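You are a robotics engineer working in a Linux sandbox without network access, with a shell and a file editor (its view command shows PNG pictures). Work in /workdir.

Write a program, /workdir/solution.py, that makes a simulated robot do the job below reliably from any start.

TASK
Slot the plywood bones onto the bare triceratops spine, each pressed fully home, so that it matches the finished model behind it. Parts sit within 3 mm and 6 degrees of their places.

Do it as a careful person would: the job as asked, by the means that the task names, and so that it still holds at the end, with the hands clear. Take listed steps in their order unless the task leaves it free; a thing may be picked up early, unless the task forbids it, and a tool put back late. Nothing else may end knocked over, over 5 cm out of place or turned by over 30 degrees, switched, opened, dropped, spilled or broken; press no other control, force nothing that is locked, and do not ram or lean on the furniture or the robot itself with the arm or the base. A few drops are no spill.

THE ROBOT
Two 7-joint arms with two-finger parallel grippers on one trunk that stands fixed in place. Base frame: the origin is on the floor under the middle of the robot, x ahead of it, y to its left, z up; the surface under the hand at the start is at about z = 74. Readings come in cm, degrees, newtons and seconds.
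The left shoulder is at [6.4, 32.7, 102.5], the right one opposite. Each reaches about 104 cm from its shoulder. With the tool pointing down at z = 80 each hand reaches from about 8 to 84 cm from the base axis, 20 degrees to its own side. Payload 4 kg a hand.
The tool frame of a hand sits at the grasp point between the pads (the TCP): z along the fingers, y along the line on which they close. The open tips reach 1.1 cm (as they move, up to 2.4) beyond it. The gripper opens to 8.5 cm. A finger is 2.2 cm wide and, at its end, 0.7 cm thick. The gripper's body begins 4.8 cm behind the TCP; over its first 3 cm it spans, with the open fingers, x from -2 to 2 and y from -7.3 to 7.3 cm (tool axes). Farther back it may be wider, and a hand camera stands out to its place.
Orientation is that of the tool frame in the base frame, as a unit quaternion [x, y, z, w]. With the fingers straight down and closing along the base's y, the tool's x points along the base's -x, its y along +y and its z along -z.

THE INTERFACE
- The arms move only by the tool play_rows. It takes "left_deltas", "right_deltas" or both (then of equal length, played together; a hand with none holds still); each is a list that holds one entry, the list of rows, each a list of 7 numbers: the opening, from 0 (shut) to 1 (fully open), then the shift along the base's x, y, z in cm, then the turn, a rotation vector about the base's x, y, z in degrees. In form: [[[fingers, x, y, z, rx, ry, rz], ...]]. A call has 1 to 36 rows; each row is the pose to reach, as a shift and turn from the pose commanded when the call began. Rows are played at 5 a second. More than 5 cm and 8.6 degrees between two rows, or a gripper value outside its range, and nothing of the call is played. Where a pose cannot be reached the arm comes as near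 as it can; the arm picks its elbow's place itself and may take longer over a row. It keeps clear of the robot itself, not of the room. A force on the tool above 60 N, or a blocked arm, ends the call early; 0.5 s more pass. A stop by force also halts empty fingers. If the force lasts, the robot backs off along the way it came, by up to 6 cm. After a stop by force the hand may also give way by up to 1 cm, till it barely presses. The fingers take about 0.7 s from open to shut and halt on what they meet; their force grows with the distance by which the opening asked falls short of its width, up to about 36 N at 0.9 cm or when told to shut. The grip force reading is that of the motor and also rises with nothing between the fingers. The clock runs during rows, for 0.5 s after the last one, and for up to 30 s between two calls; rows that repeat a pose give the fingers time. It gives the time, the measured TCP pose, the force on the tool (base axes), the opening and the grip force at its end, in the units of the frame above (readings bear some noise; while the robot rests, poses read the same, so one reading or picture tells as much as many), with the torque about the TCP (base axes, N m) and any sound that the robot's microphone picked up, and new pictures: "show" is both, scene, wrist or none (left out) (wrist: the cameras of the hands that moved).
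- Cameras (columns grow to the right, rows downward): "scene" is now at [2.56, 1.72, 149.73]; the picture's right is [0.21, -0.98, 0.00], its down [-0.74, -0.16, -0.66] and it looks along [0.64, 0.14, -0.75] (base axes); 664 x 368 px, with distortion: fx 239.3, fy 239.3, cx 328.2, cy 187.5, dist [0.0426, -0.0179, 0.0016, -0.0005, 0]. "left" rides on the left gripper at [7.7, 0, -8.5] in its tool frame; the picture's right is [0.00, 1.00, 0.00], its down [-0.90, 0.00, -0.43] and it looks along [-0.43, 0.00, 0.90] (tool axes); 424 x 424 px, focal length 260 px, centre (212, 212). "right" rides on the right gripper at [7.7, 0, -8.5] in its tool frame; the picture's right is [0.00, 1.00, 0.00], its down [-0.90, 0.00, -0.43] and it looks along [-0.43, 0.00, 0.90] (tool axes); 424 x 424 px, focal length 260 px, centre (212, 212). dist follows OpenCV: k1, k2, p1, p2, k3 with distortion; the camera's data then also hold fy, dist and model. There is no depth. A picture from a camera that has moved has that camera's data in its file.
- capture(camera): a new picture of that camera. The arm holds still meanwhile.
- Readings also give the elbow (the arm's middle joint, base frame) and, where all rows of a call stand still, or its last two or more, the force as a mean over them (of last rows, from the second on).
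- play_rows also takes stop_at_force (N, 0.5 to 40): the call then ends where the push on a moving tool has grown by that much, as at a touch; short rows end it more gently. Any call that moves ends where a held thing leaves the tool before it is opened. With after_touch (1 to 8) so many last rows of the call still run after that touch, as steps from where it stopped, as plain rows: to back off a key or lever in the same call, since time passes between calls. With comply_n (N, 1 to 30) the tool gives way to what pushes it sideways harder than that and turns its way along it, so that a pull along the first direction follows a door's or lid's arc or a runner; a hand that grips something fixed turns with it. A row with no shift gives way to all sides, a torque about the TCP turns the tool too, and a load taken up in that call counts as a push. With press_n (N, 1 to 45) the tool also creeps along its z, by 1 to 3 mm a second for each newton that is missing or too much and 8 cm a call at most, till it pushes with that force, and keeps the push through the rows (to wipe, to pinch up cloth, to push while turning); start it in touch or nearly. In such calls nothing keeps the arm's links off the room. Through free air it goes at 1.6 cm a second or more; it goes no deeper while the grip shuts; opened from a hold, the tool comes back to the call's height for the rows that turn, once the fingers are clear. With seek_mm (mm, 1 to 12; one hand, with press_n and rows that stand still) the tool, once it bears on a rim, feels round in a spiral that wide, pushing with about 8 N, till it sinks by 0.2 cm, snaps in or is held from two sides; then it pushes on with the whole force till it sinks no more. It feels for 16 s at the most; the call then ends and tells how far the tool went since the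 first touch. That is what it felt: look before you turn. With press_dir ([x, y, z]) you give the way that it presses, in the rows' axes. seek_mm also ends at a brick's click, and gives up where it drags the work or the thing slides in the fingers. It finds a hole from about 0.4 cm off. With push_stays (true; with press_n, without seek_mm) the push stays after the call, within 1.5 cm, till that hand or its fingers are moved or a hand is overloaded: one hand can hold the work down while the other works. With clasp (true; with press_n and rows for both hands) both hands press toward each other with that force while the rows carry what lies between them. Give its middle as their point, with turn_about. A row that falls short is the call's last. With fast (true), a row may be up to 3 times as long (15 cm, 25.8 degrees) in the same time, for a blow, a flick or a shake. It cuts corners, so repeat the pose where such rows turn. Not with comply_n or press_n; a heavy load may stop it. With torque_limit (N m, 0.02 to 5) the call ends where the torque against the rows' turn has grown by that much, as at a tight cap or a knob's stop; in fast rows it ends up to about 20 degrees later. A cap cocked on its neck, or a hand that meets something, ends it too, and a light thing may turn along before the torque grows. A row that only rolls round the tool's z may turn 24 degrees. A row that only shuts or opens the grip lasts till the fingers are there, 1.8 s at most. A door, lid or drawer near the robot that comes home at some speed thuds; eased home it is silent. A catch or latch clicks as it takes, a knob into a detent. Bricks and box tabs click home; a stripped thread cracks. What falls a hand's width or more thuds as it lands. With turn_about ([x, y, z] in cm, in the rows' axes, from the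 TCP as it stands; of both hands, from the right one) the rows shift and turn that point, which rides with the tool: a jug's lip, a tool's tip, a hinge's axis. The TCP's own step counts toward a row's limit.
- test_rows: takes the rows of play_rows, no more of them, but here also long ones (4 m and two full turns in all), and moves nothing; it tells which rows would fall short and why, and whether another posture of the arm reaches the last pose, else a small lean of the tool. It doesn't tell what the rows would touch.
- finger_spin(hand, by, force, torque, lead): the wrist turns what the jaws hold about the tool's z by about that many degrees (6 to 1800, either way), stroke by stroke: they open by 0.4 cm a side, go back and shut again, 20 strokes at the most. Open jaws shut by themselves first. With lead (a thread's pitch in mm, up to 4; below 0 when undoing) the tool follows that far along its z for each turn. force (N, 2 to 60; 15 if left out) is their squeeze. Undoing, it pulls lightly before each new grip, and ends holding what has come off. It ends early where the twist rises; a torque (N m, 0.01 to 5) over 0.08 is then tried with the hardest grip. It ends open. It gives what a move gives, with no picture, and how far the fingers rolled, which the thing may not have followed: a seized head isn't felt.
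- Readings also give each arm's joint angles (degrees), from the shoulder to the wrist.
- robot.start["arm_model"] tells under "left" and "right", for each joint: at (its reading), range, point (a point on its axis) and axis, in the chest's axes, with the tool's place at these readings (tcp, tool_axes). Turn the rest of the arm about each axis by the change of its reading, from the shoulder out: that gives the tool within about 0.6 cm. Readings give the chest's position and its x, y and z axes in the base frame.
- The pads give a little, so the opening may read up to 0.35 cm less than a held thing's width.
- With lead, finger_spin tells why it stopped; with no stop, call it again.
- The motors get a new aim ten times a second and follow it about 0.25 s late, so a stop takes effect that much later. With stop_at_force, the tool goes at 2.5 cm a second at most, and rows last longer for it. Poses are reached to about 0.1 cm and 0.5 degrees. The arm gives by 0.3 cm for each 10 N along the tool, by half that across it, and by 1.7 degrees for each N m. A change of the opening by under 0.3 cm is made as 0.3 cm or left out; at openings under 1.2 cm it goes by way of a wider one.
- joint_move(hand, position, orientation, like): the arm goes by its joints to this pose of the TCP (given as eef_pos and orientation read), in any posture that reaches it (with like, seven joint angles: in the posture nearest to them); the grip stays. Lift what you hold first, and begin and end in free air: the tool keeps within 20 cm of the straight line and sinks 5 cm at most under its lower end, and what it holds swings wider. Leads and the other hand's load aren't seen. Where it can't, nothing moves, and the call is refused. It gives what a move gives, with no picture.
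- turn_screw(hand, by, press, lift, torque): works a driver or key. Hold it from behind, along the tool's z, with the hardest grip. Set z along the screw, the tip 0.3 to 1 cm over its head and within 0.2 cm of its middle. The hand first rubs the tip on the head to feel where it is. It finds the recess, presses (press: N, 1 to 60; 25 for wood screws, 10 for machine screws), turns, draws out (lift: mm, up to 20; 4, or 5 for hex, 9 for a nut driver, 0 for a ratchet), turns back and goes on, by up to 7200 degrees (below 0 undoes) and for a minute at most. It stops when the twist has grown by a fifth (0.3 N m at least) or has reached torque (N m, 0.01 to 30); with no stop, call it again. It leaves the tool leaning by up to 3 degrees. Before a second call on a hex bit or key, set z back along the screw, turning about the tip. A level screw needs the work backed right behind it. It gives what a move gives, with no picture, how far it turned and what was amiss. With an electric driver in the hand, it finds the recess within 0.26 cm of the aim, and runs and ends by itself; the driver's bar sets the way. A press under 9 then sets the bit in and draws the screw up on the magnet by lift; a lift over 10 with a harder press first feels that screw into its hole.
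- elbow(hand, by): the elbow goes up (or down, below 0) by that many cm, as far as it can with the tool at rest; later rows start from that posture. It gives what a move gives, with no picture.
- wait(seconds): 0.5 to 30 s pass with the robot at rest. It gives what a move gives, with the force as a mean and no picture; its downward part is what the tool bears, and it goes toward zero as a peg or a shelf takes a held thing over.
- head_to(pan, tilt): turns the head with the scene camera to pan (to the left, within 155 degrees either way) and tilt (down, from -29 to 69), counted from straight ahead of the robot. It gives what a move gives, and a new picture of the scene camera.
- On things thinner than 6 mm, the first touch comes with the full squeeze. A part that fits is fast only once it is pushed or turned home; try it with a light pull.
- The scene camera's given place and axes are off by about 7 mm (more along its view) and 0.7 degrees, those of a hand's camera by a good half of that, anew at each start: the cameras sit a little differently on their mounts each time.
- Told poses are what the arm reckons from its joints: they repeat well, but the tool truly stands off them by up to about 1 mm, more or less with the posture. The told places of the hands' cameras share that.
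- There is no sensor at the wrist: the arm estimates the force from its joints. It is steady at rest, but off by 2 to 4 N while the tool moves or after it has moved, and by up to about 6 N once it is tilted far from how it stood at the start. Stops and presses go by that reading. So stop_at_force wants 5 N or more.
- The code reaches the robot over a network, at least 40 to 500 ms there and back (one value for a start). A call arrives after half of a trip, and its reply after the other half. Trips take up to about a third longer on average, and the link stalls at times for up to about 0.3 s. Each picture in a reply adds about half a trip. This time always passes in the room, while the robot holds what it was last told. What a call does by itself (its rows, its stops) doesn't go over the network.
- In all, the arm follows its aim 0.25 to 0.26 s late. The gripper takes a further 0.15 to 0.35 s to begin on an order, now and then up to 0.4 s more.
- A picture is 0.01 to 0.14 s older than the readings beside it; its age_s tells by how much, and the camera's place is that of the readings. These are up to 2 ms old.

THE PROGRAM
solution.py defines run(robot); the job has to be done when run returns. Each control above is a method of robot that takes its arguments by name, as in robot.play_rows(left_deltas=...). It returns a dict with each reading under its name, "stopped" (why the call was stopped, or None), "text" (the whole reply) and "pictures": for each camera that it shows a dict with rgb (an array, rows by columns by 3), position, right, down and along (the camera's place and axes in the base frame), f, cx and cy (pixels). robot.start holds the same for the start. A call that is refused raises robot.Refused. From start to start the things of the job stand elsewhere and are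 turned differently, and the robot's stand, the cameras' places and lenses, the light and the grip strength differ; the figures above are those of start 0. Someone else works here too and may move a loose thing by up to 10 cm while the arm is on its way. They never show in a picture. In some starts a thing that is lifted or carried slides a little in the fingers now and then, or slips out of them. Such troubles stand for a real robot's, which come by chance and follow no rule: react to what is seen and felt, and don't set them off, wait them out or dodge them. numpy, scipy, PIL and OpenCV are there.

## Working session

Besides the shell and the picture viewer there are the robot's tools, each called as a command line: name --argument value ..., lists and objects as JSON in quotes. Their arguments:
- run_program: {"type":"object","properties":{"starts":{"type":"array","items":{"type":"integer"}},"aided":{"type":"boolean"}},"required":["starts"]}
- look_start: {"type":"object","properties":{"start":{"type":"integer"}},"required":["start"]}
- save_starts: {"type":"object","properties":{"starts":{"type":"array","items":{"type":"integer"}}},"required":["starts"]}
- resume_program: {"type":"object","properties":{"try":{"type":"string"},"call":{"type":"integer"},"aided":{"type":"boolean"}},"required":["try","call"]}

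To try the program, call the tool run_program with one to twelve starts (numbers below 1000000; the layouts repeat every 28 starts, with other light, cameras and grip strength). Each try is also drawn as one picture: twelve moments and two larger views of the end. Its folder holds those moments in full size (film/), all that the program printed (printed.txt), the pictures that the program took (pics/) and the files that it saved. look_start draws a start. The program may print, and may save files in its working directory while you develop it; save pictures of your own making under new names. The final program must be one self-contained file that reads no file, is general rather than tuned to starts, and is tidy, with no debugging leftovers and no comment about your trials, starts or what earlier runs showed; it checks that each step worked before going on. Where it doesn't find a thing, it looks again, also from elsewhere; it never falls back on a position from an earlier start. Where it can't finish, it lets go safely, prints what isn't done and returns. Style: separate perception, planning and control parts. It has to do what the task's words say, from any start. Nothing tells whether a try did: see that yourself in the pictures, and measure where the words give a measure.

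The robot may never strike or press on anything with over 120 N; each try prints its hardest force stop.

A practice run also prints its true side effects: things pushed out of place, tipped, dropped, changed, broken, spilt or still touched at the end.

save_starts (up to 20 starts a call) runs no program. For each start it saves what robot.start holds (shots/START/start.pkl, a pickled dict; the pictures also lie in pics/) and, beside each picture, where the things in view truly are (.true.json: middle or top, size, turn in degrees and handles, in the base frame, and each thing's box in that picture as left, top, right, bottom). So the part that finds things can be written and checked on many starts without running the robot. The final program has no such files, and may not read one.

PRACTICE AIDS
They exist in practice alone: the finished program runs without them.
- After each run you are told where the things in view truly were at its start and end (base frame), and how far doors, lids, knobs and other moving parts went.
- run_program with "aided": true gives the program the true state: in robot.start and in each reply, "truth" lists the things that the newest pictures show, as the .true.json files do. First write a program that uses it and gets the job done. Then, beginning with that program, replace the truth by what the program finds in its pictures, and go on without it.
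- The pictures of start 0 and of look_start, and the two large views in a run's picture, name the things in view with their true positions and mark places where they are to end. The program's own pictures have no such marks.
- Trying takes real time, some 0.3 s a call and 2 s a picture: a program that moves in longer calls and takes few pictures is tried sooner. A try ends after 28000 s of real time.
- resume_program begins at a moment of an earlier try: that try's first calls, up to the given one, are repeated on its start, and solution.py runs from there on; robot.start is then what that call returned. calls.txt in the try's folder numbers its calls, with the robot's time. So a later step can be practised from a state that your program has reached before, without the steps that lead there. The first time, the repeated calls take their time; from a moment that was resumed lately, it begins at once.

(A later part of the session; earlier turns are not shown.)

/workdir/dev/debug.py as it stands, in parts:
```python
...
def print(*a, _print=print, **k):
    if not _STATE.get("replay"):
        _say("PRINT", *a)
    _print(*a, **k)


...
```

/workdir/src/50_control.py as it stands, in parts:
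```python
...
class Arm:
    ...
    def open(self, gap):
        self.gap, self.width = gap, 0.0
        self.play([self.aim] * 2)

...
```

```bash
cd /workdir && sed -n 645,930p runs/013_start85/trace.txt | grep -v "capture\|fit \[" | cut -c1-200
```

```text
      = True cpu 0.0
    #228 t668 l 5r [49.93 25.5  83.77] F [0.2 0.7 1. ] gap 0.59 [10, 33, 1, 104, -1, 43, 49] 
    holds middle rib left tilt 0 tool in piece [0.   0.   7.65] pad 2.3
  > hover  left middle rib
    DROP
    #229 t671 l 10r [50.26 22.63 99.14] F [1.2 0.  0.4] gap 1.68 [12, 22, -1, 88, 0, 69, 48]  heard: thud
    #230 t673 l 3r [50.26 22.64 99.14] F [ 1.4 -0.1  0.3] gap 0.0 [12, 22, -1, 88, 0, 69, 48] 
    TROUBLE the piece slipped out of the left hand
  TROUBLE the piece slipped out of the left hand
PRINT middle rib: the piece slipped out of the left hand
> recover 
  #231 t674 l 2r [50.26 22.63 99.14] F [ 1.3 -0.2  0.2] gap 2.01 [12, 22, -1, 88, 0, 69, 48] 
  > get_clear  left
  > get_clear  right
> advance  middle rib
  > search  middle rib
    > observe  middle rib   
      #232 t678 r 12r [ 35.28 -52.12 105.03] F [0.1 1.2 1.5] gap 8.48 [-12, 6, 23, 100, -2, 74, 3] 
      #233 t680 l 6r [ 49.06  24.74 108.09] F [-1.5 -1.4  0.8] gap 8.51 [-6, 9, -2, 95, -23, 67, 71] 
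      > locate  bone holder  
        bone holder [52.59 21.47 73.99] -57.5 ERR [ 0.09 -0.03] -0.5
        = True cpu 0.5
    > examine  middle rib   
      > observe  middle rib   
        #235 t686 l 20r [ 37.96  37.7  100.51] F [ 1.9 -2.1  0.9] gap 8.51 [-11, 3, 15, 115, -20, 63, -49] 
        #236 t690 l 16r [30.51 46.44 95.47] F [ 0.9 -1.2  0.5] gap 8.51 [-17, 4, 26, 123, -16, 57, -127] 
      > observe  middle rib   
        #238 t696 l 20r [36.38 40.55 95.57] F [-1.4 -0.1  0.9] gap 8.51 [-10, 9, 6, 114, -2, 60, -20] 
        #239 t701 l 20r [41.61 35.28 95.49] F [-0.7  1.9  0.9] gap 8.51 [-12, 21, -17, 101, 12, 70, 80] 
      > locate_stray  middle rib   
        stray 0.83 [37.05 43.81 74.43] normal [-0.   -0.01  1.  ] ERR [0.15 0.01 0.13] tilt 89/90
        = 0.8330331991915375 cpu 3.1
      = True cpu 3.9
    = None cpu 4.8
  > pick_up  middle rib
    > plan_pickup   middle rib [-4.2  0.   8. ] 
      left cost 2.7 edge w5.6 wk0.6 at [0.08 1.87 2.7 ] fwd [-0.09 -0.97 -0.24] dir [-0.09 -0.23 -0.97] in [0.23 0.57 2.42] out [0. 0. 0.]
      =  cpu 4.1
    #241 t714 l 21r [36.89 43.29 93.93] F [-0.7 -1.6  1.8] gap 8.51 [-16, 17, 14, 110, -13, 65, -24] 
    #242 t716 l 4r [36.63 43.79 93.83] F [1.3 0.4 1.7] gap 8.51 [-16, 18, 16, 110, -14, 66, -30] 
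    #243 t718 l 2r [36.63 43.78 93.84] F [1.4 0.4 1.6] gap 7.03 [-16, 18, 16, 110, -14, 66, -30] 
    #244 t725 l 25r [36.59 43.8  78.69] F [0.3 0.5 2.3] gap 7.03 [-20, 35, 11, 120, -24, 40, -19] 
    #245 t728 l 6r [36.36 43.24 76.25] F [-1.  -0.3  0.4] gap 7.03 [-21, 38, 9, 121, -26, 35, -17] 
    #246 t730 l 2r [36.36 43.25 76.29] F [-1.  -0.3  0.8] gap 5.64 [-21, 38, 9, 121, -26, 35, -17] 
    #247 t732 l 28r [36.39 43.28 78.6 ] F [-0.3 -0.1  1.4] gap 0.0 [-20, 35, 10, 120, -24, 39, -19] STOP stopped in row 6 (left hand): the held thing left the tool; the commanded pose is now the measu
    TROUBLE the piece slipped out of the left hand
  TROUBLE the piece slipped out of the left hand
PRINT middle rib: the piece slipped out of the left hand
> recover 
  #248 t734 l 2r [36.39 43.28 78.6 ] F [1.  0.8 2.5] gap 7.1 [-20, 35, 10, 120, -24, 39, -19] 
  > get_clear  left
    #249 t742 l 23r [36.39 43.28 93.84] F [0.4 0.2 2.9] gap 7.1 [-16, 17, 16, 110, -14, 65, -30] 
  > get_clear  right
> advance  middle rib
  > search  middle rib
    > observe  middle rib   
      #250 t743 r 3r [ 35.29 -52.11 105.02] F [1.1 0.9 1.8] gap 8.48 [-12, 6, 23, 100, -2, 74, 3] 
      #251 t746 l 8r [ 35.68  41.62 108.12] F [ 1.6 -0.2  1.6] gap 8.48 [4, -10, -1, 114, 23, 67, -72] 
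    > examine  middle rib   
      > observe  middle rib   
        #253 t752 l 20r [28.04 48.08 96.26] F [ 1.4 -2.2 -0.2] gap 8.48 [-24, 2, 25, 122, -14, 60, -123] 
      > observe  middle rib   
        #255 t757 l 20r [33.98 42.13 96.35] F [0.1 1.  1.4] gap 8.48 [-13, 6, 6, 117, -2, 60, -16] 
        #256 t762 l 20r [39.14 36.89 96.34] F [-0.7  0.7  1.5] gap 8.48 [-12, 17, -14, 104, 10, 70, 84] 
      > locate_stray  middle rib   
        stray 0.86 [35.49 43.82 74.46] normal [-0.01 -0.01  1.  ] ERR [ 0.19 -0.08  0.16] tilt 89/90
        = 0.86237480794957 cpu 3.5
      = True cpu 4.2
    = None cpu 4.7
  > pick_up  middle rib
    > plan_pickup   middle rib [-4.2  0.   8. ] 
      left cost 2.8 edge w5.6 wk0.6 at [-0.08  1.87  2.7 ] fwd [ 0.09 -0.97 -0.24] dir [-0.2  -0.14 -0.97] in [0.5  0.36 2.42] out [0. 0. 0.]
      =  cpu 3.6
    #258 t775 l 20r [35.55 43.5  93.78] F [-0.4 -0.2  2.7] gap 8.48 [-14, 19, 12, 108, -7, 68, -6] 
    #259 t776 l 2r [35.54 43.5  93.78] F [-0.5 -0.4  2.6] gap 7.1 [-14, 19, 12, 108, -7, 68, -6] 
    #260 t784 l 25r [35.5  43.51 78.75] F [-0.7  0.6  2.3] gap 7.1 [-17, 36, 9, 118, -12, 42, -1] 
    #261 t786 l 6r [35.04 43.11 76.28] F [-1.5  1.8  1.5] gap 7.1 [-17, 39, 8, 119, -13, 37, 0] 
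    #262 t789 l 2r [35.09 43.19 76.42] F [-0.5  2.3  4.4] gap 5.48 [-18, 38, 8, 120, -14, 37, 0] 
    #263 t791 l 28r [35.08 43.23 77.23] F [0.  1.1 4.1] gap 1.39 [-17, 37, 8, 119, -13, 38, 0] STOP stopped in row 4 (left hand): the held thing left the tool; the commanded pose is now the measured o
    TROUBLE the piece slipped out of the left hand
  TROUBLE the piece slipped out of the left hand
PRINT middle rib: the piece slipped out of the left hand
> recover 
  #264 t792 l 2r [35.07 43.16 77.06] F [-0.1  1.2  0.3] gap 6.86 [-17, 37, 8, 120, -13, 38, 0] 
  > get_clear  left
    #265 t800 l 25r [35.11 43.15 93.65] F [0.1 2.  1.5] gap 6.86 [-14, 18, 12, 109, -7, 67, -7] 
  > get_clear  right
> advance  middle rib
  > search  middle rib
    > observe  middle rib   
      #266 t802 r 3r [ 35.29 -52.12 105.02] F [ 0.5 -0.6  0.8] gap 8.48 [-12, 6, 23, 100, -2, 74, 3] 
      #267 t804 l 8r [ 33.29  42.6  107.95] F [ 0.2 -2.  -0.1] gap 8.48 [-8, -20, 2, 120, 10, 57, -23] 
    > examine  middle rib   
      > observe  middle rib   
        #269 t810 l 20r [28.42 46.95 96.81] F [ 0.4 -0.5 -0.7] gap 8.48 [-36, 0, 9, 123, -13, 59, -119] 
        #270 t812 l 4r [28.08 47.22 96.23] F [0.6 0.8 0.5] gap 8.48 [-37, 2, 10, 123, -14, 59, -126] 
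      > observe  middle rib   
        #272 t818 l 20r [33.97 41.34 96.25] F [-1.4  0.5  1. ] gap 8.48 [-24, 6, -6, 117, 0, 60, -20] 
        #273 t822 l 20r [39.2  36.06 96.2 ] F [1.2 2.  0.9] gap 8.48 [-23, 19, -30, 104, 15, 71, 77] 
      > locate_stray  middle rib   
        stray 0.85 [35.77 43.35 74.5 ] normal [-0.01 -0.01  1.  ] ERR [ 0.07 -0.05  0.2 ] tilt 89/90
        = 0.8488453522099234 cpu 3.5
      = True cpu 4.2
    = None cpu 4.6
  > pick_up  middle rib
    > plan_pickup   middle rib [-4.2  0.   8. ] 
      left cost 2.8 edge w5.6 wk0.6 at [-0.09  1.87  2.23] fwd [-0.09 -0.97 -0.24] dir [-0.06 -0.24 -0.97] in [0.16 0.59 2.42] out [0. 0. 0.]
      =  cpu 3.8
    #275 t836 l 21r [35.53 42.29 93.92] F [ 0.2 -0.2  0.9] gap 8.48 [-26, 14, 1, 113, -10, 62, -27] 
    #276 t837 l 4r [35.17 42.9  93.8 ] F [-1.9 -1.3  1.2] gap 8.48 [-26, 15, 4, 113, -12, 63, -37] 
    #277 t839 l 2r [35.17 42.9  93.8 ] F [-1.6 -1.1  1.3] gap 7.1 [-26, 15, 4, 113, -12, 63, -37] 
    #278 t847 l 25r [35.15 42.87 78.71] F [ 1.  -0.5  2.2] gap 7.1 [-30, 33, -1, 124, -17, 34, -29] 
    #279 t849 l 6r [34.98 42.25 76.27] F [1.1 0.2 2. ] gap 7.1 [-30, 37, -2, 125, -19, 29, -28] 
    #280 t851 l 2r [34.99 42.41 76.99] F [-5.7  2.2 19.2] gap 0.73 [-29, 36, -1, 125, -18, 30, -28] 
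    #281 t854 l 2r [35.   42.41 77.  ] F [-1.6 -1.4  0.6] gap 7.1 [-29, 36, -1, 125, -18, 30, -28] 
    #282 t856 l 6r [35.17 42.9  78.65] F [ 1.2 -0.8  1.2] gap 7.1 [-29, 33, 0, 124, -18, 34, -29] 
    TROUBLE it could not be picked up
  TROUBLE it could not be picked up
PRINT middle rib: it could not be picked up
> recover 
  > get_clear  left
    #283 t864 l 23r [35.12 42.88 93.94] F [-1.   0.1  0.7] gap 7.1 [-26, 14, 3, 113, -12, 62, -37] 
  > get_clear  right
> advance  middle rib
  > search  middle rib
    > observe  middle rib   
      #284 t865 r 3r [ 35.25 -52.16 105.01] F [-0.2  1.9  1. ] gap 8.48 [-13, 6, 24, 99, -3, 75, 4] 
      #285 t868 l 8r [ 34.38  41.1  108.18] F [ 2.1  2.  -0.1] gap 8.51 [-11, -12, -14, 114, 20, 67, -69] 
    > examine  middle rib   
      > observe  middle rib   
        #287 t873 l 20r [26.45 48.85 96.28] F [ 1.9 -1.6  1.2] gap 8.51 [-38, 2, 14, 123, -14, 60, -120] 
      > observe  middle rib   
        #289 t879 l 20r [32.29 42.92 96.36] F [ 0.6 -0.7  1.4] gap 8.51 [-24, 5, -2, 118, -1, 60, -15] 
        #290 t884 l 20r [37.51 37.69 96.28] F [-1.4  1.6  1. ] gap 8.51 [-22, 16, -25, 107, 14, 70, 81] 
      > locate_stray  middle rib   
        stray 0.87 [33.55 45.36 74.46] normal [ 0.   -0.01  1.  ] ERR [ 0.15 -0.04  0.16] tilt 90/90
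        = 0.8669732382214085 cpu 3.3
      = True cpu 4.0
    = None cpu 4.4
  > pick_up  middle rib
    > plan_pickup   middle rib [-4.2  0.   8. ] 
      left cost 2.8 edge w5.6 wk0.6 at [-0.08  1.87  2.7 ] fwd [ 0.09 -0.97 -0.24] dir [-0.14 -0.21 -0.97] in [0.35 0.53 2.42] out [0. 0. 0.]
      =  cpu 4.0
    #292 t897 l 23r [33.67 45.15 93.87] F [-0.1  0.3  3.2] gap 8.51 [-26, 16, 6, 111, -9, 66, -21] 
    #293 t899 l 2r [33.67 45.16 93.9 ] F [-0.7  0.   2.5] gap 7.03 [-26, 17, 6, 111, -9, 67, -22] 
    #294 t907 l 25r [33.67 45.09 78.72] F [-0.4  0.8  1.5] gap 7.03 [-29, 34, 2, 121, -12, 39, -16] 
    #295 t909 l 6r [33.33 44.61 76.35] F [-1.7 -0.3  2.4] gap 7.03 [-29, 38, 1, 122, -13, 34, -16] 
    #296 t911 l 2r [33.48 44.91 77.2 ] F [-1.1  0.8  5.3] gap 0.89 [-30, 36, 1, 122, -13, 35, -15] STOP stopped in row 2 (left hand): the force on the tool passed its limit at 60 N (the readings are f
    #297 t913 l 2r [33.47 44.9  77.03] F [-0.4 -0.6  3.2] gap 7.1 [-30, 36, 1, 122, -13, 35, -15] 
    #298 t915 l 5r [33.72 45.05 78.57] F [ 0.2 -0.6  0.1] gap 7.1 [-29, 34, 2, 121, -12, 38, -16] 
    TROUBLE it could not be picked up
  TROUBLE it could not be picked up
PRINT middle rib: it could not be picked up
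> recover 
  > get_clear  left
    #299 t922 l 23r [33.69 45.05 93.86] F [-1.8 -1.1  2.9] gap 7.1 [-27, 16, 5, 111, -8, 66, -22] 
  > get_clear  right
> advance  middle rib
  > search  middle rib
    > observe  middle rib   
      #300 t924 r 3r [ 35.28 -52.15 105.  ] F [-0.3  0.4 -0.2] gap 8.48 [-13, 6, 24, 99, -3, 75, 4] 
      #301 t926 l 8r [ 32.17  43.2  108.16] F [ 0.5 -0.4  0.4] gap 8.48 [-14, -15, -11, 117, 19, 66, -62] 
    > examine  middle rib   
      > observe  middle rib   
        #303 t932 l 20r [28.05 48.04 96.22] F [-0.2 -1.1  2.3] gap 8.48 [-38, 3, 10, 122, -14, 60, -124] 
      > observe  middle rib   
        #305 t938 l 20r [33.9  42.15 96.38] F [0.  1.8 3. ] gap 8.48 [-26, 7, -7, 116, 0, 60, -19] 
        #306 t943 l 20r [39.19 36.95 96.29] F [0.4 1.4 2.6] gap 8.48 [-26, 20, -32, 104, 16, 71, 77] 
      > locate_stray  middle rib   
        stray 0.87 [35.73 43.71 74.48] normal [-0.01 -0.01  1.  ] ERR [ 0.13 -0.09  0.18] tilt 89/90
        = 0.8745550838519708 cpu 3.2
      = True cpu 3.9
    = None cpu 4.3
  > pick_up  middle rib
    > plan_pickup   middle rib [-4.2  0.   8. ] 
      left cost 3.3 edge w5.6 wk0.6 at [0.08 1.87 2.7 ] fwd [-0.09 -0.97 -0.24] dir [ 0.06 -0.24 -0.97] in [-0.14  0.61  2.42] out [0. 0. 0.]
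      =  cpu 4.8
    #308 t956 l 21r [36.1  42.21 94.39] F [ 1.  -0.5  3. ] gap 8.48 [-28, 11, -2, 116, -10, 58, -28] 
    #309 t959 l 8r [35.29 43.58 93.84] F [-0.3 -1.2  1.8] gap 8.48 [-29, 12, 5, 118, -17, 57, -56] 
    #310 t960 l 2r [35.3  43.58 93.85] F [-0.2 -1.3  1.7] gap 7.1 [-29, 12, 5, 118, -17, 57, -56] 
    #311 t968 l 25r [35.27 43.59 78.71] F [-0.6 -0.8  3.5] gap 7.1 [-36, 32, -3, 128, -27, 28, -42] 
    #312 t971 l 6r [35.39 42.97 76.27] F [-1.1 -0.1  2.2] gap 7.1 [-36, 36, -5, 129, -29, 22, -40] 
    #313 t973 l 2r [35.36 42.98 76.4 ] F [-0.8  0.8  4.5] gap 5.54 [-36, 36, -5, 129, -29, 23, -41] 
    #314 t974 l 28r [35.49 43.15 77.16] F [-0.6  0.7  8.3] gap 0.0 [-34, 34, -3, 128, -28, 25, -42] STOP stopped in row 4 (left hand): the held thing left the tool; the commanded pose is now the measu
    TROUBLE the piece slipped out of the left hand
  TROUBLE the piece slipped out of the left hand
PRINT middle rib: the piece slipped out of the left hand
> recover 
  #315 t977 l 2r [35.51 43.16 77.02] F [ 1.9 -0.4  3.6] gap 6.96 [-34, 35, -3, 128, -28, 25, -42] 
  > get_clear  left
    #316 t984 l 25r [35.57 43.16 93.78] F [ 1.4  0.8 -1.6] gap 6.96 [-28, 12, 5, 117, -17, 57, -58] 
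  > get_clear  right
> advance  middle rib
  > search  middle rib
    > observe  middle rib   
      #317 t986 r 3r [ 35.28 -52.15 105.  ] F [ 0.1  0.6 -1.1] gap 8.48 [-13, 6, 24, 99, -3, 75, 4] 
      #318 t989 l 8r [ 35.7   41.38 108.01] F [0.8 0.9 1.2] gap 8.51 [-3, 0, -11, 106, 24, 79, -103] 
    > examine  middle rib   
      > observe  middle rib   
        #320 t994 l 16r [27.32 47.33 95.38] F [1.  0.9 1.4] gap 8.51 [-30, 2, 19, 125, -14, 58, -123] 
      > observe  middle rib   
        #322 t999 l 20r [33.13 41.42 95.5 ] F [0.7 1.7 0.9] gap 8.51 [-17, 6, 1, 119, -1, 58, -17] 
        #323 t1004 l 20r [38.39 36.12 95.47] F [-0.7 -0.2 -1.2] gap 8.51 [-17, 18, -22, 106, 12, 69, 80] 
      > locate_stray  middle rib   
        stray 0.86 [34.77 43.46 74.47] normal [-0.01 -0.01  1.  ] ERR [ 0.17 -0.04  0.17] tilt 89/90
        = 0.8628641020596493 cpu 3.0
      = True cpu 3.7
    = None cpu 4.1
  > pick_up  middle rib
    > plan_pickup   middle rib [-4.2  0.   8. ] 
      left cost 2.8 edge w6.1 wk0.8 at [0.54 1.76 1.64] fwd [ 0.17 -0.97 -0.2 ] dir [-0.18 -0.16 -0.97] in [0.46 0.4  2.42] out [0. 0. 0.]
      =  cpu 4.5
    #325 t1017 l 21r [34.31 42.11 93.82] F [0.  0.6 2.3] gap 8.51 [-18, 16, 5, 111, -6, 66, -14] 
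    #326 t1019 l 2r [34.31 42.1  93.82] F [0.  0.6 2.4] gap 7.52 [-18, 16, 5, 111, -6, 66, -14] 
    #327 t1027 l 25r [34.3  42.16 78.58] F [-2.   1.4  1.5] gap 7.52 [-20, 34, 4, 121, -10, 38, -9] 
    #328 t1029 l 6r [33.84 41.7  76.13] F [ 0.2 -0.6  1.6] gap 7.52 [-20, 38, 3, 123, -11, 34, -8] 
    #329 t1031 l 2r [34.01 41.81 76.57] F [ 1.6 -1.7  6.9] gap 0.0 [-20, 37, 3, 123, -11, 34, -9] STOP stopped in row 1 (left hand): the held thing left the tool; the commanded pose is now the measure
    #330 t1034 l 2r [33.99 41.83 76.54] F [ 1.3 -1.7 -0.2] gap 7.56 [-20, 37, 3, 123, -11, 34, -9] 
    #331 t1036 l 5r [34.19 42.04 78.33] F [-0.7 -0.5  1.2] gap 7.56 [-20, 35, 4, 121, -10, 38, -9] 
    TROUBLE it could not be picked up
  TROUBLE it could not be picked up
PRINT middle rib: it could not be picked up
> recover 
  > get_clear  left
    #332 t1043 l 23r [34.13 42.06 93.86] F [ 0.5  0.2 -0.5] gap 7.56 [-18, 16, 6, 111, -6, 66, -14] 
  > get_clear  right
> advance  middle rib
  > search  middle rib
    > observe  middle rib   
      #333 t1045 r 3r [ 35.28 -52.15 105.  ] F [ 0.5  1.2 -0.6] gap 8.48 [-13, 6, 24, 99, -3, 75, 4] 
      #334 t1047 l 8r [ 32.44  42.2  108.14] F [ 2.8 -1.  -0.1] gap 8.51 [-14, -21, -2, 121, 8, 58, -21] 
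    > examine  middle rib   
      > observe  middle rib   
        #336 t1053 l 20r [33.7  48.6  95.82] F [0.  0.  0.5] gap 8.51 [-37, 4, 3, 122, -14, 50, -122] 
        #337 t1055 l 4r [33.79 48.96 95.01] F [-0.2  0.5  2.6] gap 8.51 [-37, 6, 4, 122, -16, 50, -129] 
      > observe  middle rib   
        #339 t1060 l 20r [39.71 43.1  95.12] F [0.6 1.9 2.9] gap 8.51 [-31, 12, -19, 113, 8, 54, -29] 
        #340 t1065 l 20r [44.83 37.92 95.09] F [1.  0.9 1.3] gap 8.51 [-29, 28, -43, 99, 29, 71, 66] 
      > locate_stray  middle rib   
        stray 0.84 [42.73 47.37 74.44] normal [-0.02 -0.01  1.  ] ERR [ 0.13 -0.03  0.14] tilt 89/90
        = 0.8438093964859682 cpu 3.2
      = True cpu 3.8
    = None cpu 4.2
  > pick_up  middle rib
    > plan_pickup   middle rib [-4.2  0.   8. ] 
      left cost 2.1 edge w5.3 wk0.2 at [-0.    1.72  3.3 ] fwd [-0. -1.  0.] dir [ 0.02  0.01 -1.  ] in [-0.04 -0.03  2.5 ] out [0. 0. 0.]
      =  cpu 4.3
    #342 t1077 l 15r [42.46 47.32 93.85] F [1.1 1.2 1.2] gap 8.51 [-40, 20, -24, 106, 10, 55, 14] 
    #343 t1079 l 2r [42.46 47.31 93.85] F [1.  1.1 1.3] gap 6.73 [-40, 20, -24, 106, 10, 55, 14] 
    #344 t1087 l 25r [42.4  47.36 78.6 ] F [-0.5 -0.4  2.3] gap 6.73 [-33, 36, -16, 117, 21, 29, 4] 
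    #345 t1089 l 6r [42.45 47.38 76.09] F [-0.3 -0.4  1.4] gap 6.73 [-32, 39, -14, 118, 23, 24, 3] 
    #346 t1092 l 2r [42.47 47.36 76.13] F [-0.5 -1.7  0.1] gap 5.31 [-32, 39, -14, 118, 23, 25, 3] 
    #347 t1100 l 29r [42.42 47.36 93.9 ] F [ 0.5 -0.3 -1.7] gap 5.31 [-41, 20, -26, 106, 11, 55, 14] 
    holds middle rib left tilt 90 tool in piece [-0.    1.72  3.3 ] pad 8.4
    = None cpu 4.4
  > regrasp  middle rib
    relay 1.7 face w0.6 wk0.0 at [0.   0.   7.65] fwd [ 0.  0. -1.] [-0.12 -0.71 -0.7 ] [-0.12  0.71 -0.7 ]
    > hand_over  middle rib  [46.2  3.3 96.6]
      #348 t1106 l 18r [ 46.71   2.14 100.04] F [ 0.2 -1.4  1.8] gap 5.31 [-26, 45, -65, 96, -6, 47, 65] 
      #349 t1109 l 0relbow [ 46.73   2.16 100.02] F [-2.3  0.2  1.8] gap 5.31 [-10, 32, -32, 96, -36, 55, 90] 
      #350 t1111 r 2r [ 35.29 -52.14 104.96] F [1.6 0.3 1.8] gap 2.05 [-13, 6, 24, 100, -3, 75, 4] 
      #352 t1116 r 16r [ 46.82 -17.36 100.53] F [-0.2  0.  -0.9] gap 2.05 [-21, 46, 0, 108, -68, 94, 56] 
```

```bash
cd /workdir && python3 - <<'E'
import pickle
s,L=pickle.load(open('runs/013_start80/log.pkl','rb'))
for i,(n,k,r) in enumerate(L):
    if isinstance(r,dict) and 195<i<260 and r.get('truth'):
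        f=[(t['name'],t['centre']) for t in r['truth'] if 'fore' in t['name']]
        print(i+1,n,f)
E
sed -n 580,770p runs/013_start80/trace.txt | grep "stray" | cut -c1-200 | head
```

```text
197 play_rows [('blue foreleg', [54.5, -27.1, 79.3]), ('blue foreleg', [51.3, -34.3, 80.8])]
198 play_rows [('blue foreleg', [54.5, -27.1, 79.3]), ('blue foreleg', [24.7, 23.4, 5.7])]
199 play_rows [('blue foreleg', [54.5, -27.1, 79.3]), ('blue foreleg', [26.3, 28.1, 1.6])]
200 play_rows [('blue foreleg', [54.5, -27.1, 79.3]), ('blue foreleg', [26.3, 28.1, 1.6])]
201 play_rows [('blue foreleg', [54.5, -27.1, 79.3]), ('blue foreleg', [26.3, 28.1, 1.6])]
202 play_rows [('blue foreleg', [54.5, -27.1, 79.3]), ('blue foreleg', [26.3, 28.1, 1.6])]
203 capture [('blue foreleg', [54.5, -27.1, 79.3]), ('blue foreleg', [26.3, 28.1, 1.6])]
204 play_rows [('blue foreleg', [54.5, -27.1, 79.3]), ('blue foreleg', [26.3, 28.1, 1.6])]
205 play_rows [('blue foreleg', [54.5, -27.1, 79.3]), ('blue foreleg', [26.3, 28.1, 1.6])]
206 capture [('blue foreleg', [54.5, -27.1, 79.3]), ('blue foreleg', [26.3, 28.1, 1.6])]
207 play_rows [('blue foreleg', [54.5, -27.1, 79.3]), ('blue foreleg', [26.3, 28.1, 1.6])]
208 play_rows [('blue foreleg', [54.5, -27.1, 79.3]), ('blue foreleg', [26.3, 28.1, 1.6])]
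209 capture [('blue foreleg', [54.5, -27.1, 79.3]), ('blue foreleg', [26.3, 28.1, 1.6])]
210 play_rows [('blue foreleg', [54.5, -27.1, 79.3]), ('blue foreleg', [26.3, 28.1, 1.6])]
211 play_rows [('blue foreleg', [54.5, -27.1, 79.3]), ('blue foreleg', [26.3, 28.1, 1.6])]
212 capture [('blue foreleg', [54.5, -27.1, 79.3]), ('blue foreleg', [26.3, 28.1, 1.6])]
213 play_rows [('blue foreleg', [54.5, -27.1, 79.3]), ('blue foreleg', [26.3, 28.1, 1.6])]
214 play_rows [('blue foreleg', [54.5, -27.1, 79.3]), ('blue foreleg', [26.3, 28.1, 1.6])]
215 capture [('blue foreleg', [54.5, -27.1, 79.3]), ('blue foreleg', [26.3, 28.1, 1.6])]
216 play_rows [('blue foreleg', [54.5, -27.1, 79.3]), ('blue foreleg', [26.3, 28.1, 1.6])]
217 capture [('blue foreleg', [54.5, -27.1, 79.3]), ('blue foreleg', [26.3, 28.1, 1.6])]
218 play_rows [('blue foreleg', [54.5, -27.1, 79.3]), ('blue foreleg', [26.3, 28.1, 1.6])]
219 play_rows [('blue foreleg', [54.5, -27.1, 79.3]), ('blue foreleg', [26.3, 28.1, 1.6])]
220 capture [('blue foreleg', [54.5, -27.1, 79.3]), ('blue foreleg', [26.3, 28.1, 1.6])]
221 play_rows [('blue foreleg', [54.5, -27.1, 79.3]), ('blue foreleg', [26.3, 28.1, 1.6])]
222 play_rows [('blue foreleg', [54.5, -27.1, 79.3]), ('blue foreleg', [26.3, 28.1, 1.6])]
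223 capture [('blue foreleg', [54.5, -27.1, 79.3]), ('blue foreleg', [26.3, 28.1, 1.6])]
224 play_rows [('blue foreleg', [54.5, -27.1, 79.3]), ('blue foreleg', [26.3, 28.1, 1.6])]
225 capture [('blue foreleg', [54.5, -27.1, 79.3]), ('blue foreleg', [26.3, 28.1, 1.6])]
226 play_rows [('blue foreleg', [54.5, -27.1, 79.3]), ('blue foreleg', [26.3, 28.1, 1.6])]
227 capture [('blue foreleg', [54.5, -27.1, 79.3]), ('blue foreleg', [26.3, 28.1, 1.6])]
228 play_rows [('blue foreleg', [54.5, -27.1, 79.3]), ('blue foreleg', [26.3, 28.1, 1.6])]
229 capture [('blue foreleg', [54.5, -27.1, 79.3]), ('blue foreleg', [26.3, 28.1, 1.6])]
230 play_rows [('blue foreleg', [54.5, -27.1, 79.3]), ('blue foreleg', [26.3, 28.1, 1.6])]
231 play_rows [('blue foreleg', [54.5, -27.1, 79.3]), ('blue foreleg', [26.3, 28.1, 1.6])]
232 capture [('blue foreleg', [54.5, -27.1, 79.3]), ('blue foreleg', [26.3, 28.1, 1.6])]
233 play_rows [('blue foreleg', [54.5, -27.1, 79.3]), ('blue foreleg', [26.3, 28.1, 1.6])]
234 play_rows [('blue foreleg', [54.5, -27.1, 79.3]), ('blue foreleg', [26.3, 28.1, 1.6])]
235 capture [('blue foreleg', [54.5, -27.1, 79.3]), ('blue foreleg', [26.3, 28.1, 1.6])]
236 play_rows [('blue foreleg', [54.5, -27.1, 79.3]), ('blue foreleg', [26.3, 28.1, 1.6])]
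237 play_rows [('blue foreleg', [54.5, -27.1, 79.3]), ('blue foreleg', [26.3, 28.1, 1.6])]
238 capture [('blue foreleg', [54.5, -27.1, 79.3]), ('blue foreleg', [26.3, 28.1, 1.6])]
239 play_rows [('blue foreleg', [54.5, -27.1, 79.3]), ('blue foreleg', [26.3, 28.1, 1.6])]
240 play_rows [('blue foreleg', [54.5, -27.1, 79.3]), ('blue foreleg', [26.3, 28.1, 1.6])]
241 capture [('blue foreleg', [54.5, -27.1, 79.3]), ('blue foreleg', [26.3, 28.1, 1.6])]
242 play_rows [('blue foreleg', [54.5, -27.1, 79.3]), ('blue foreleg', [26.3, 28.1, 1.6])]
243 capture [('blue foreleg', [54.5, -27.1, 79.3]), ('blue foreleg', [26.3, 28.1, 1.6])]
244 play_rows [('blue foreleg', [54.5, -27.1, 79.3]), ('blue foreleg', [26.3, 28.1, 1.6])]
245 play_rows [('blue foreleg', [54.5, -27.1, 79.3]), ('blue foreleg', [26.3, 28.1, 1.6])]
246 capture [('blue foreleg', [54.5, -27.1, 79.3]), ('blue foreleg', [26.3, 28.1, 1.6])]
247 play_rows [('blue foreleg', [54.5, -27.1, 79.3]), ('blue foreleg', [26.3, 28.1, 1.6])]
248 play_rows [('blue foreleg', [54.5, -27.1, 79.3]), ('blue foreleg', [26.3, 28.1, 1.6])]
249 capture [('blue foreleg', [54.5, -27.1, 79.3]), ('blue foreleg', [26.3, 28.1, 1.6])]
250 play_rows [('blue foreleg', [54.5, -27.1, 79.3]), ('blue foreleg', [26.3, 28.1, 1.6])]
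251 play_rows [('blue foreleg', [54.5, -27.1, 79.3]), ('blue foreleg', [26.3, 28.1, 1.6])]
252 capture [('blue foreleg', [54.5, -27.1, 79.3]), ('blue foreleg', [26.3, 28.1, 1.6])]
253 play_rows [('blue foreleg', [54.5, -27.1, 79.3]), ('blue foreleg', [26.3, 28.1, 1.6])]
254 play_rows [('blue foreleg', [54.5, -27.1, 79.3]), ('blue foreleg', [26.3, 28.1, 1.6])]
255 capture [('blue foreleg', [54.5, -27.1, 79.3]), ('blue foreleg', [26.3, 28.1, 1.6])]
256 play_rows [('blue foreleg', [54.5, -27.1, 79.3]), ('blue foreleg', [26.3, 28.1, 1.6])]
257 play_rows [('blue foreleg', [54.5, -27.1, 79.3]), ('blue foreleg', [26.3, 28.1, 1.6])]
258 capture [('blue foreleg', [54.5, -27.1, 79.3]), ('blue foreleg', [26.3, 28.1, 1.6])]
259 play_rows [('blue foreleg', [54.5, -27.1, 79.3]), ('blue foreleg', [26.3, 28.1, 1.6])]
260 play_rows [('blue foreleg', [54.5, -27.1, 79.3]), ('blue foreleg', [26.3, 28.1, 1.6])]
      > locate_stray  foreleg   
        stray 0.08 [51.15 -0.45 81.66] normal [-0.66 -0.75 -0.01] ERR [-3.35 26.65  2.36] tilt 1/0
      > locate_stray  foreleg   
        stray 0.08 [51.18 -0.34 81.66] normal [-0.65 -0.76 -0.05] ERR [-3.32 26.76  2.36] tilt 3/0
      > locate_stray  foreleg   
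        stray 0.08 [51.23 -0.29 81.65] normal [-0.65 -0.76 -0.06] ERR [-3.27 26.81  2.35] tilt 4/0
      > locate_stray  foreleg   
        stray 0.08 [51.24 -0.29 81.64] normal [-0.65 -0.76 -0.07] ERR [-3.26 26.81  2.34] tilt 4/0
      > locate_stray  foreleg   
        stray 0.08 [51.27 -0.28 81.68] normal [-0.67 -0.74 -0.06] ERR [-3.23 26.82  2.38] tilt 4/0
```

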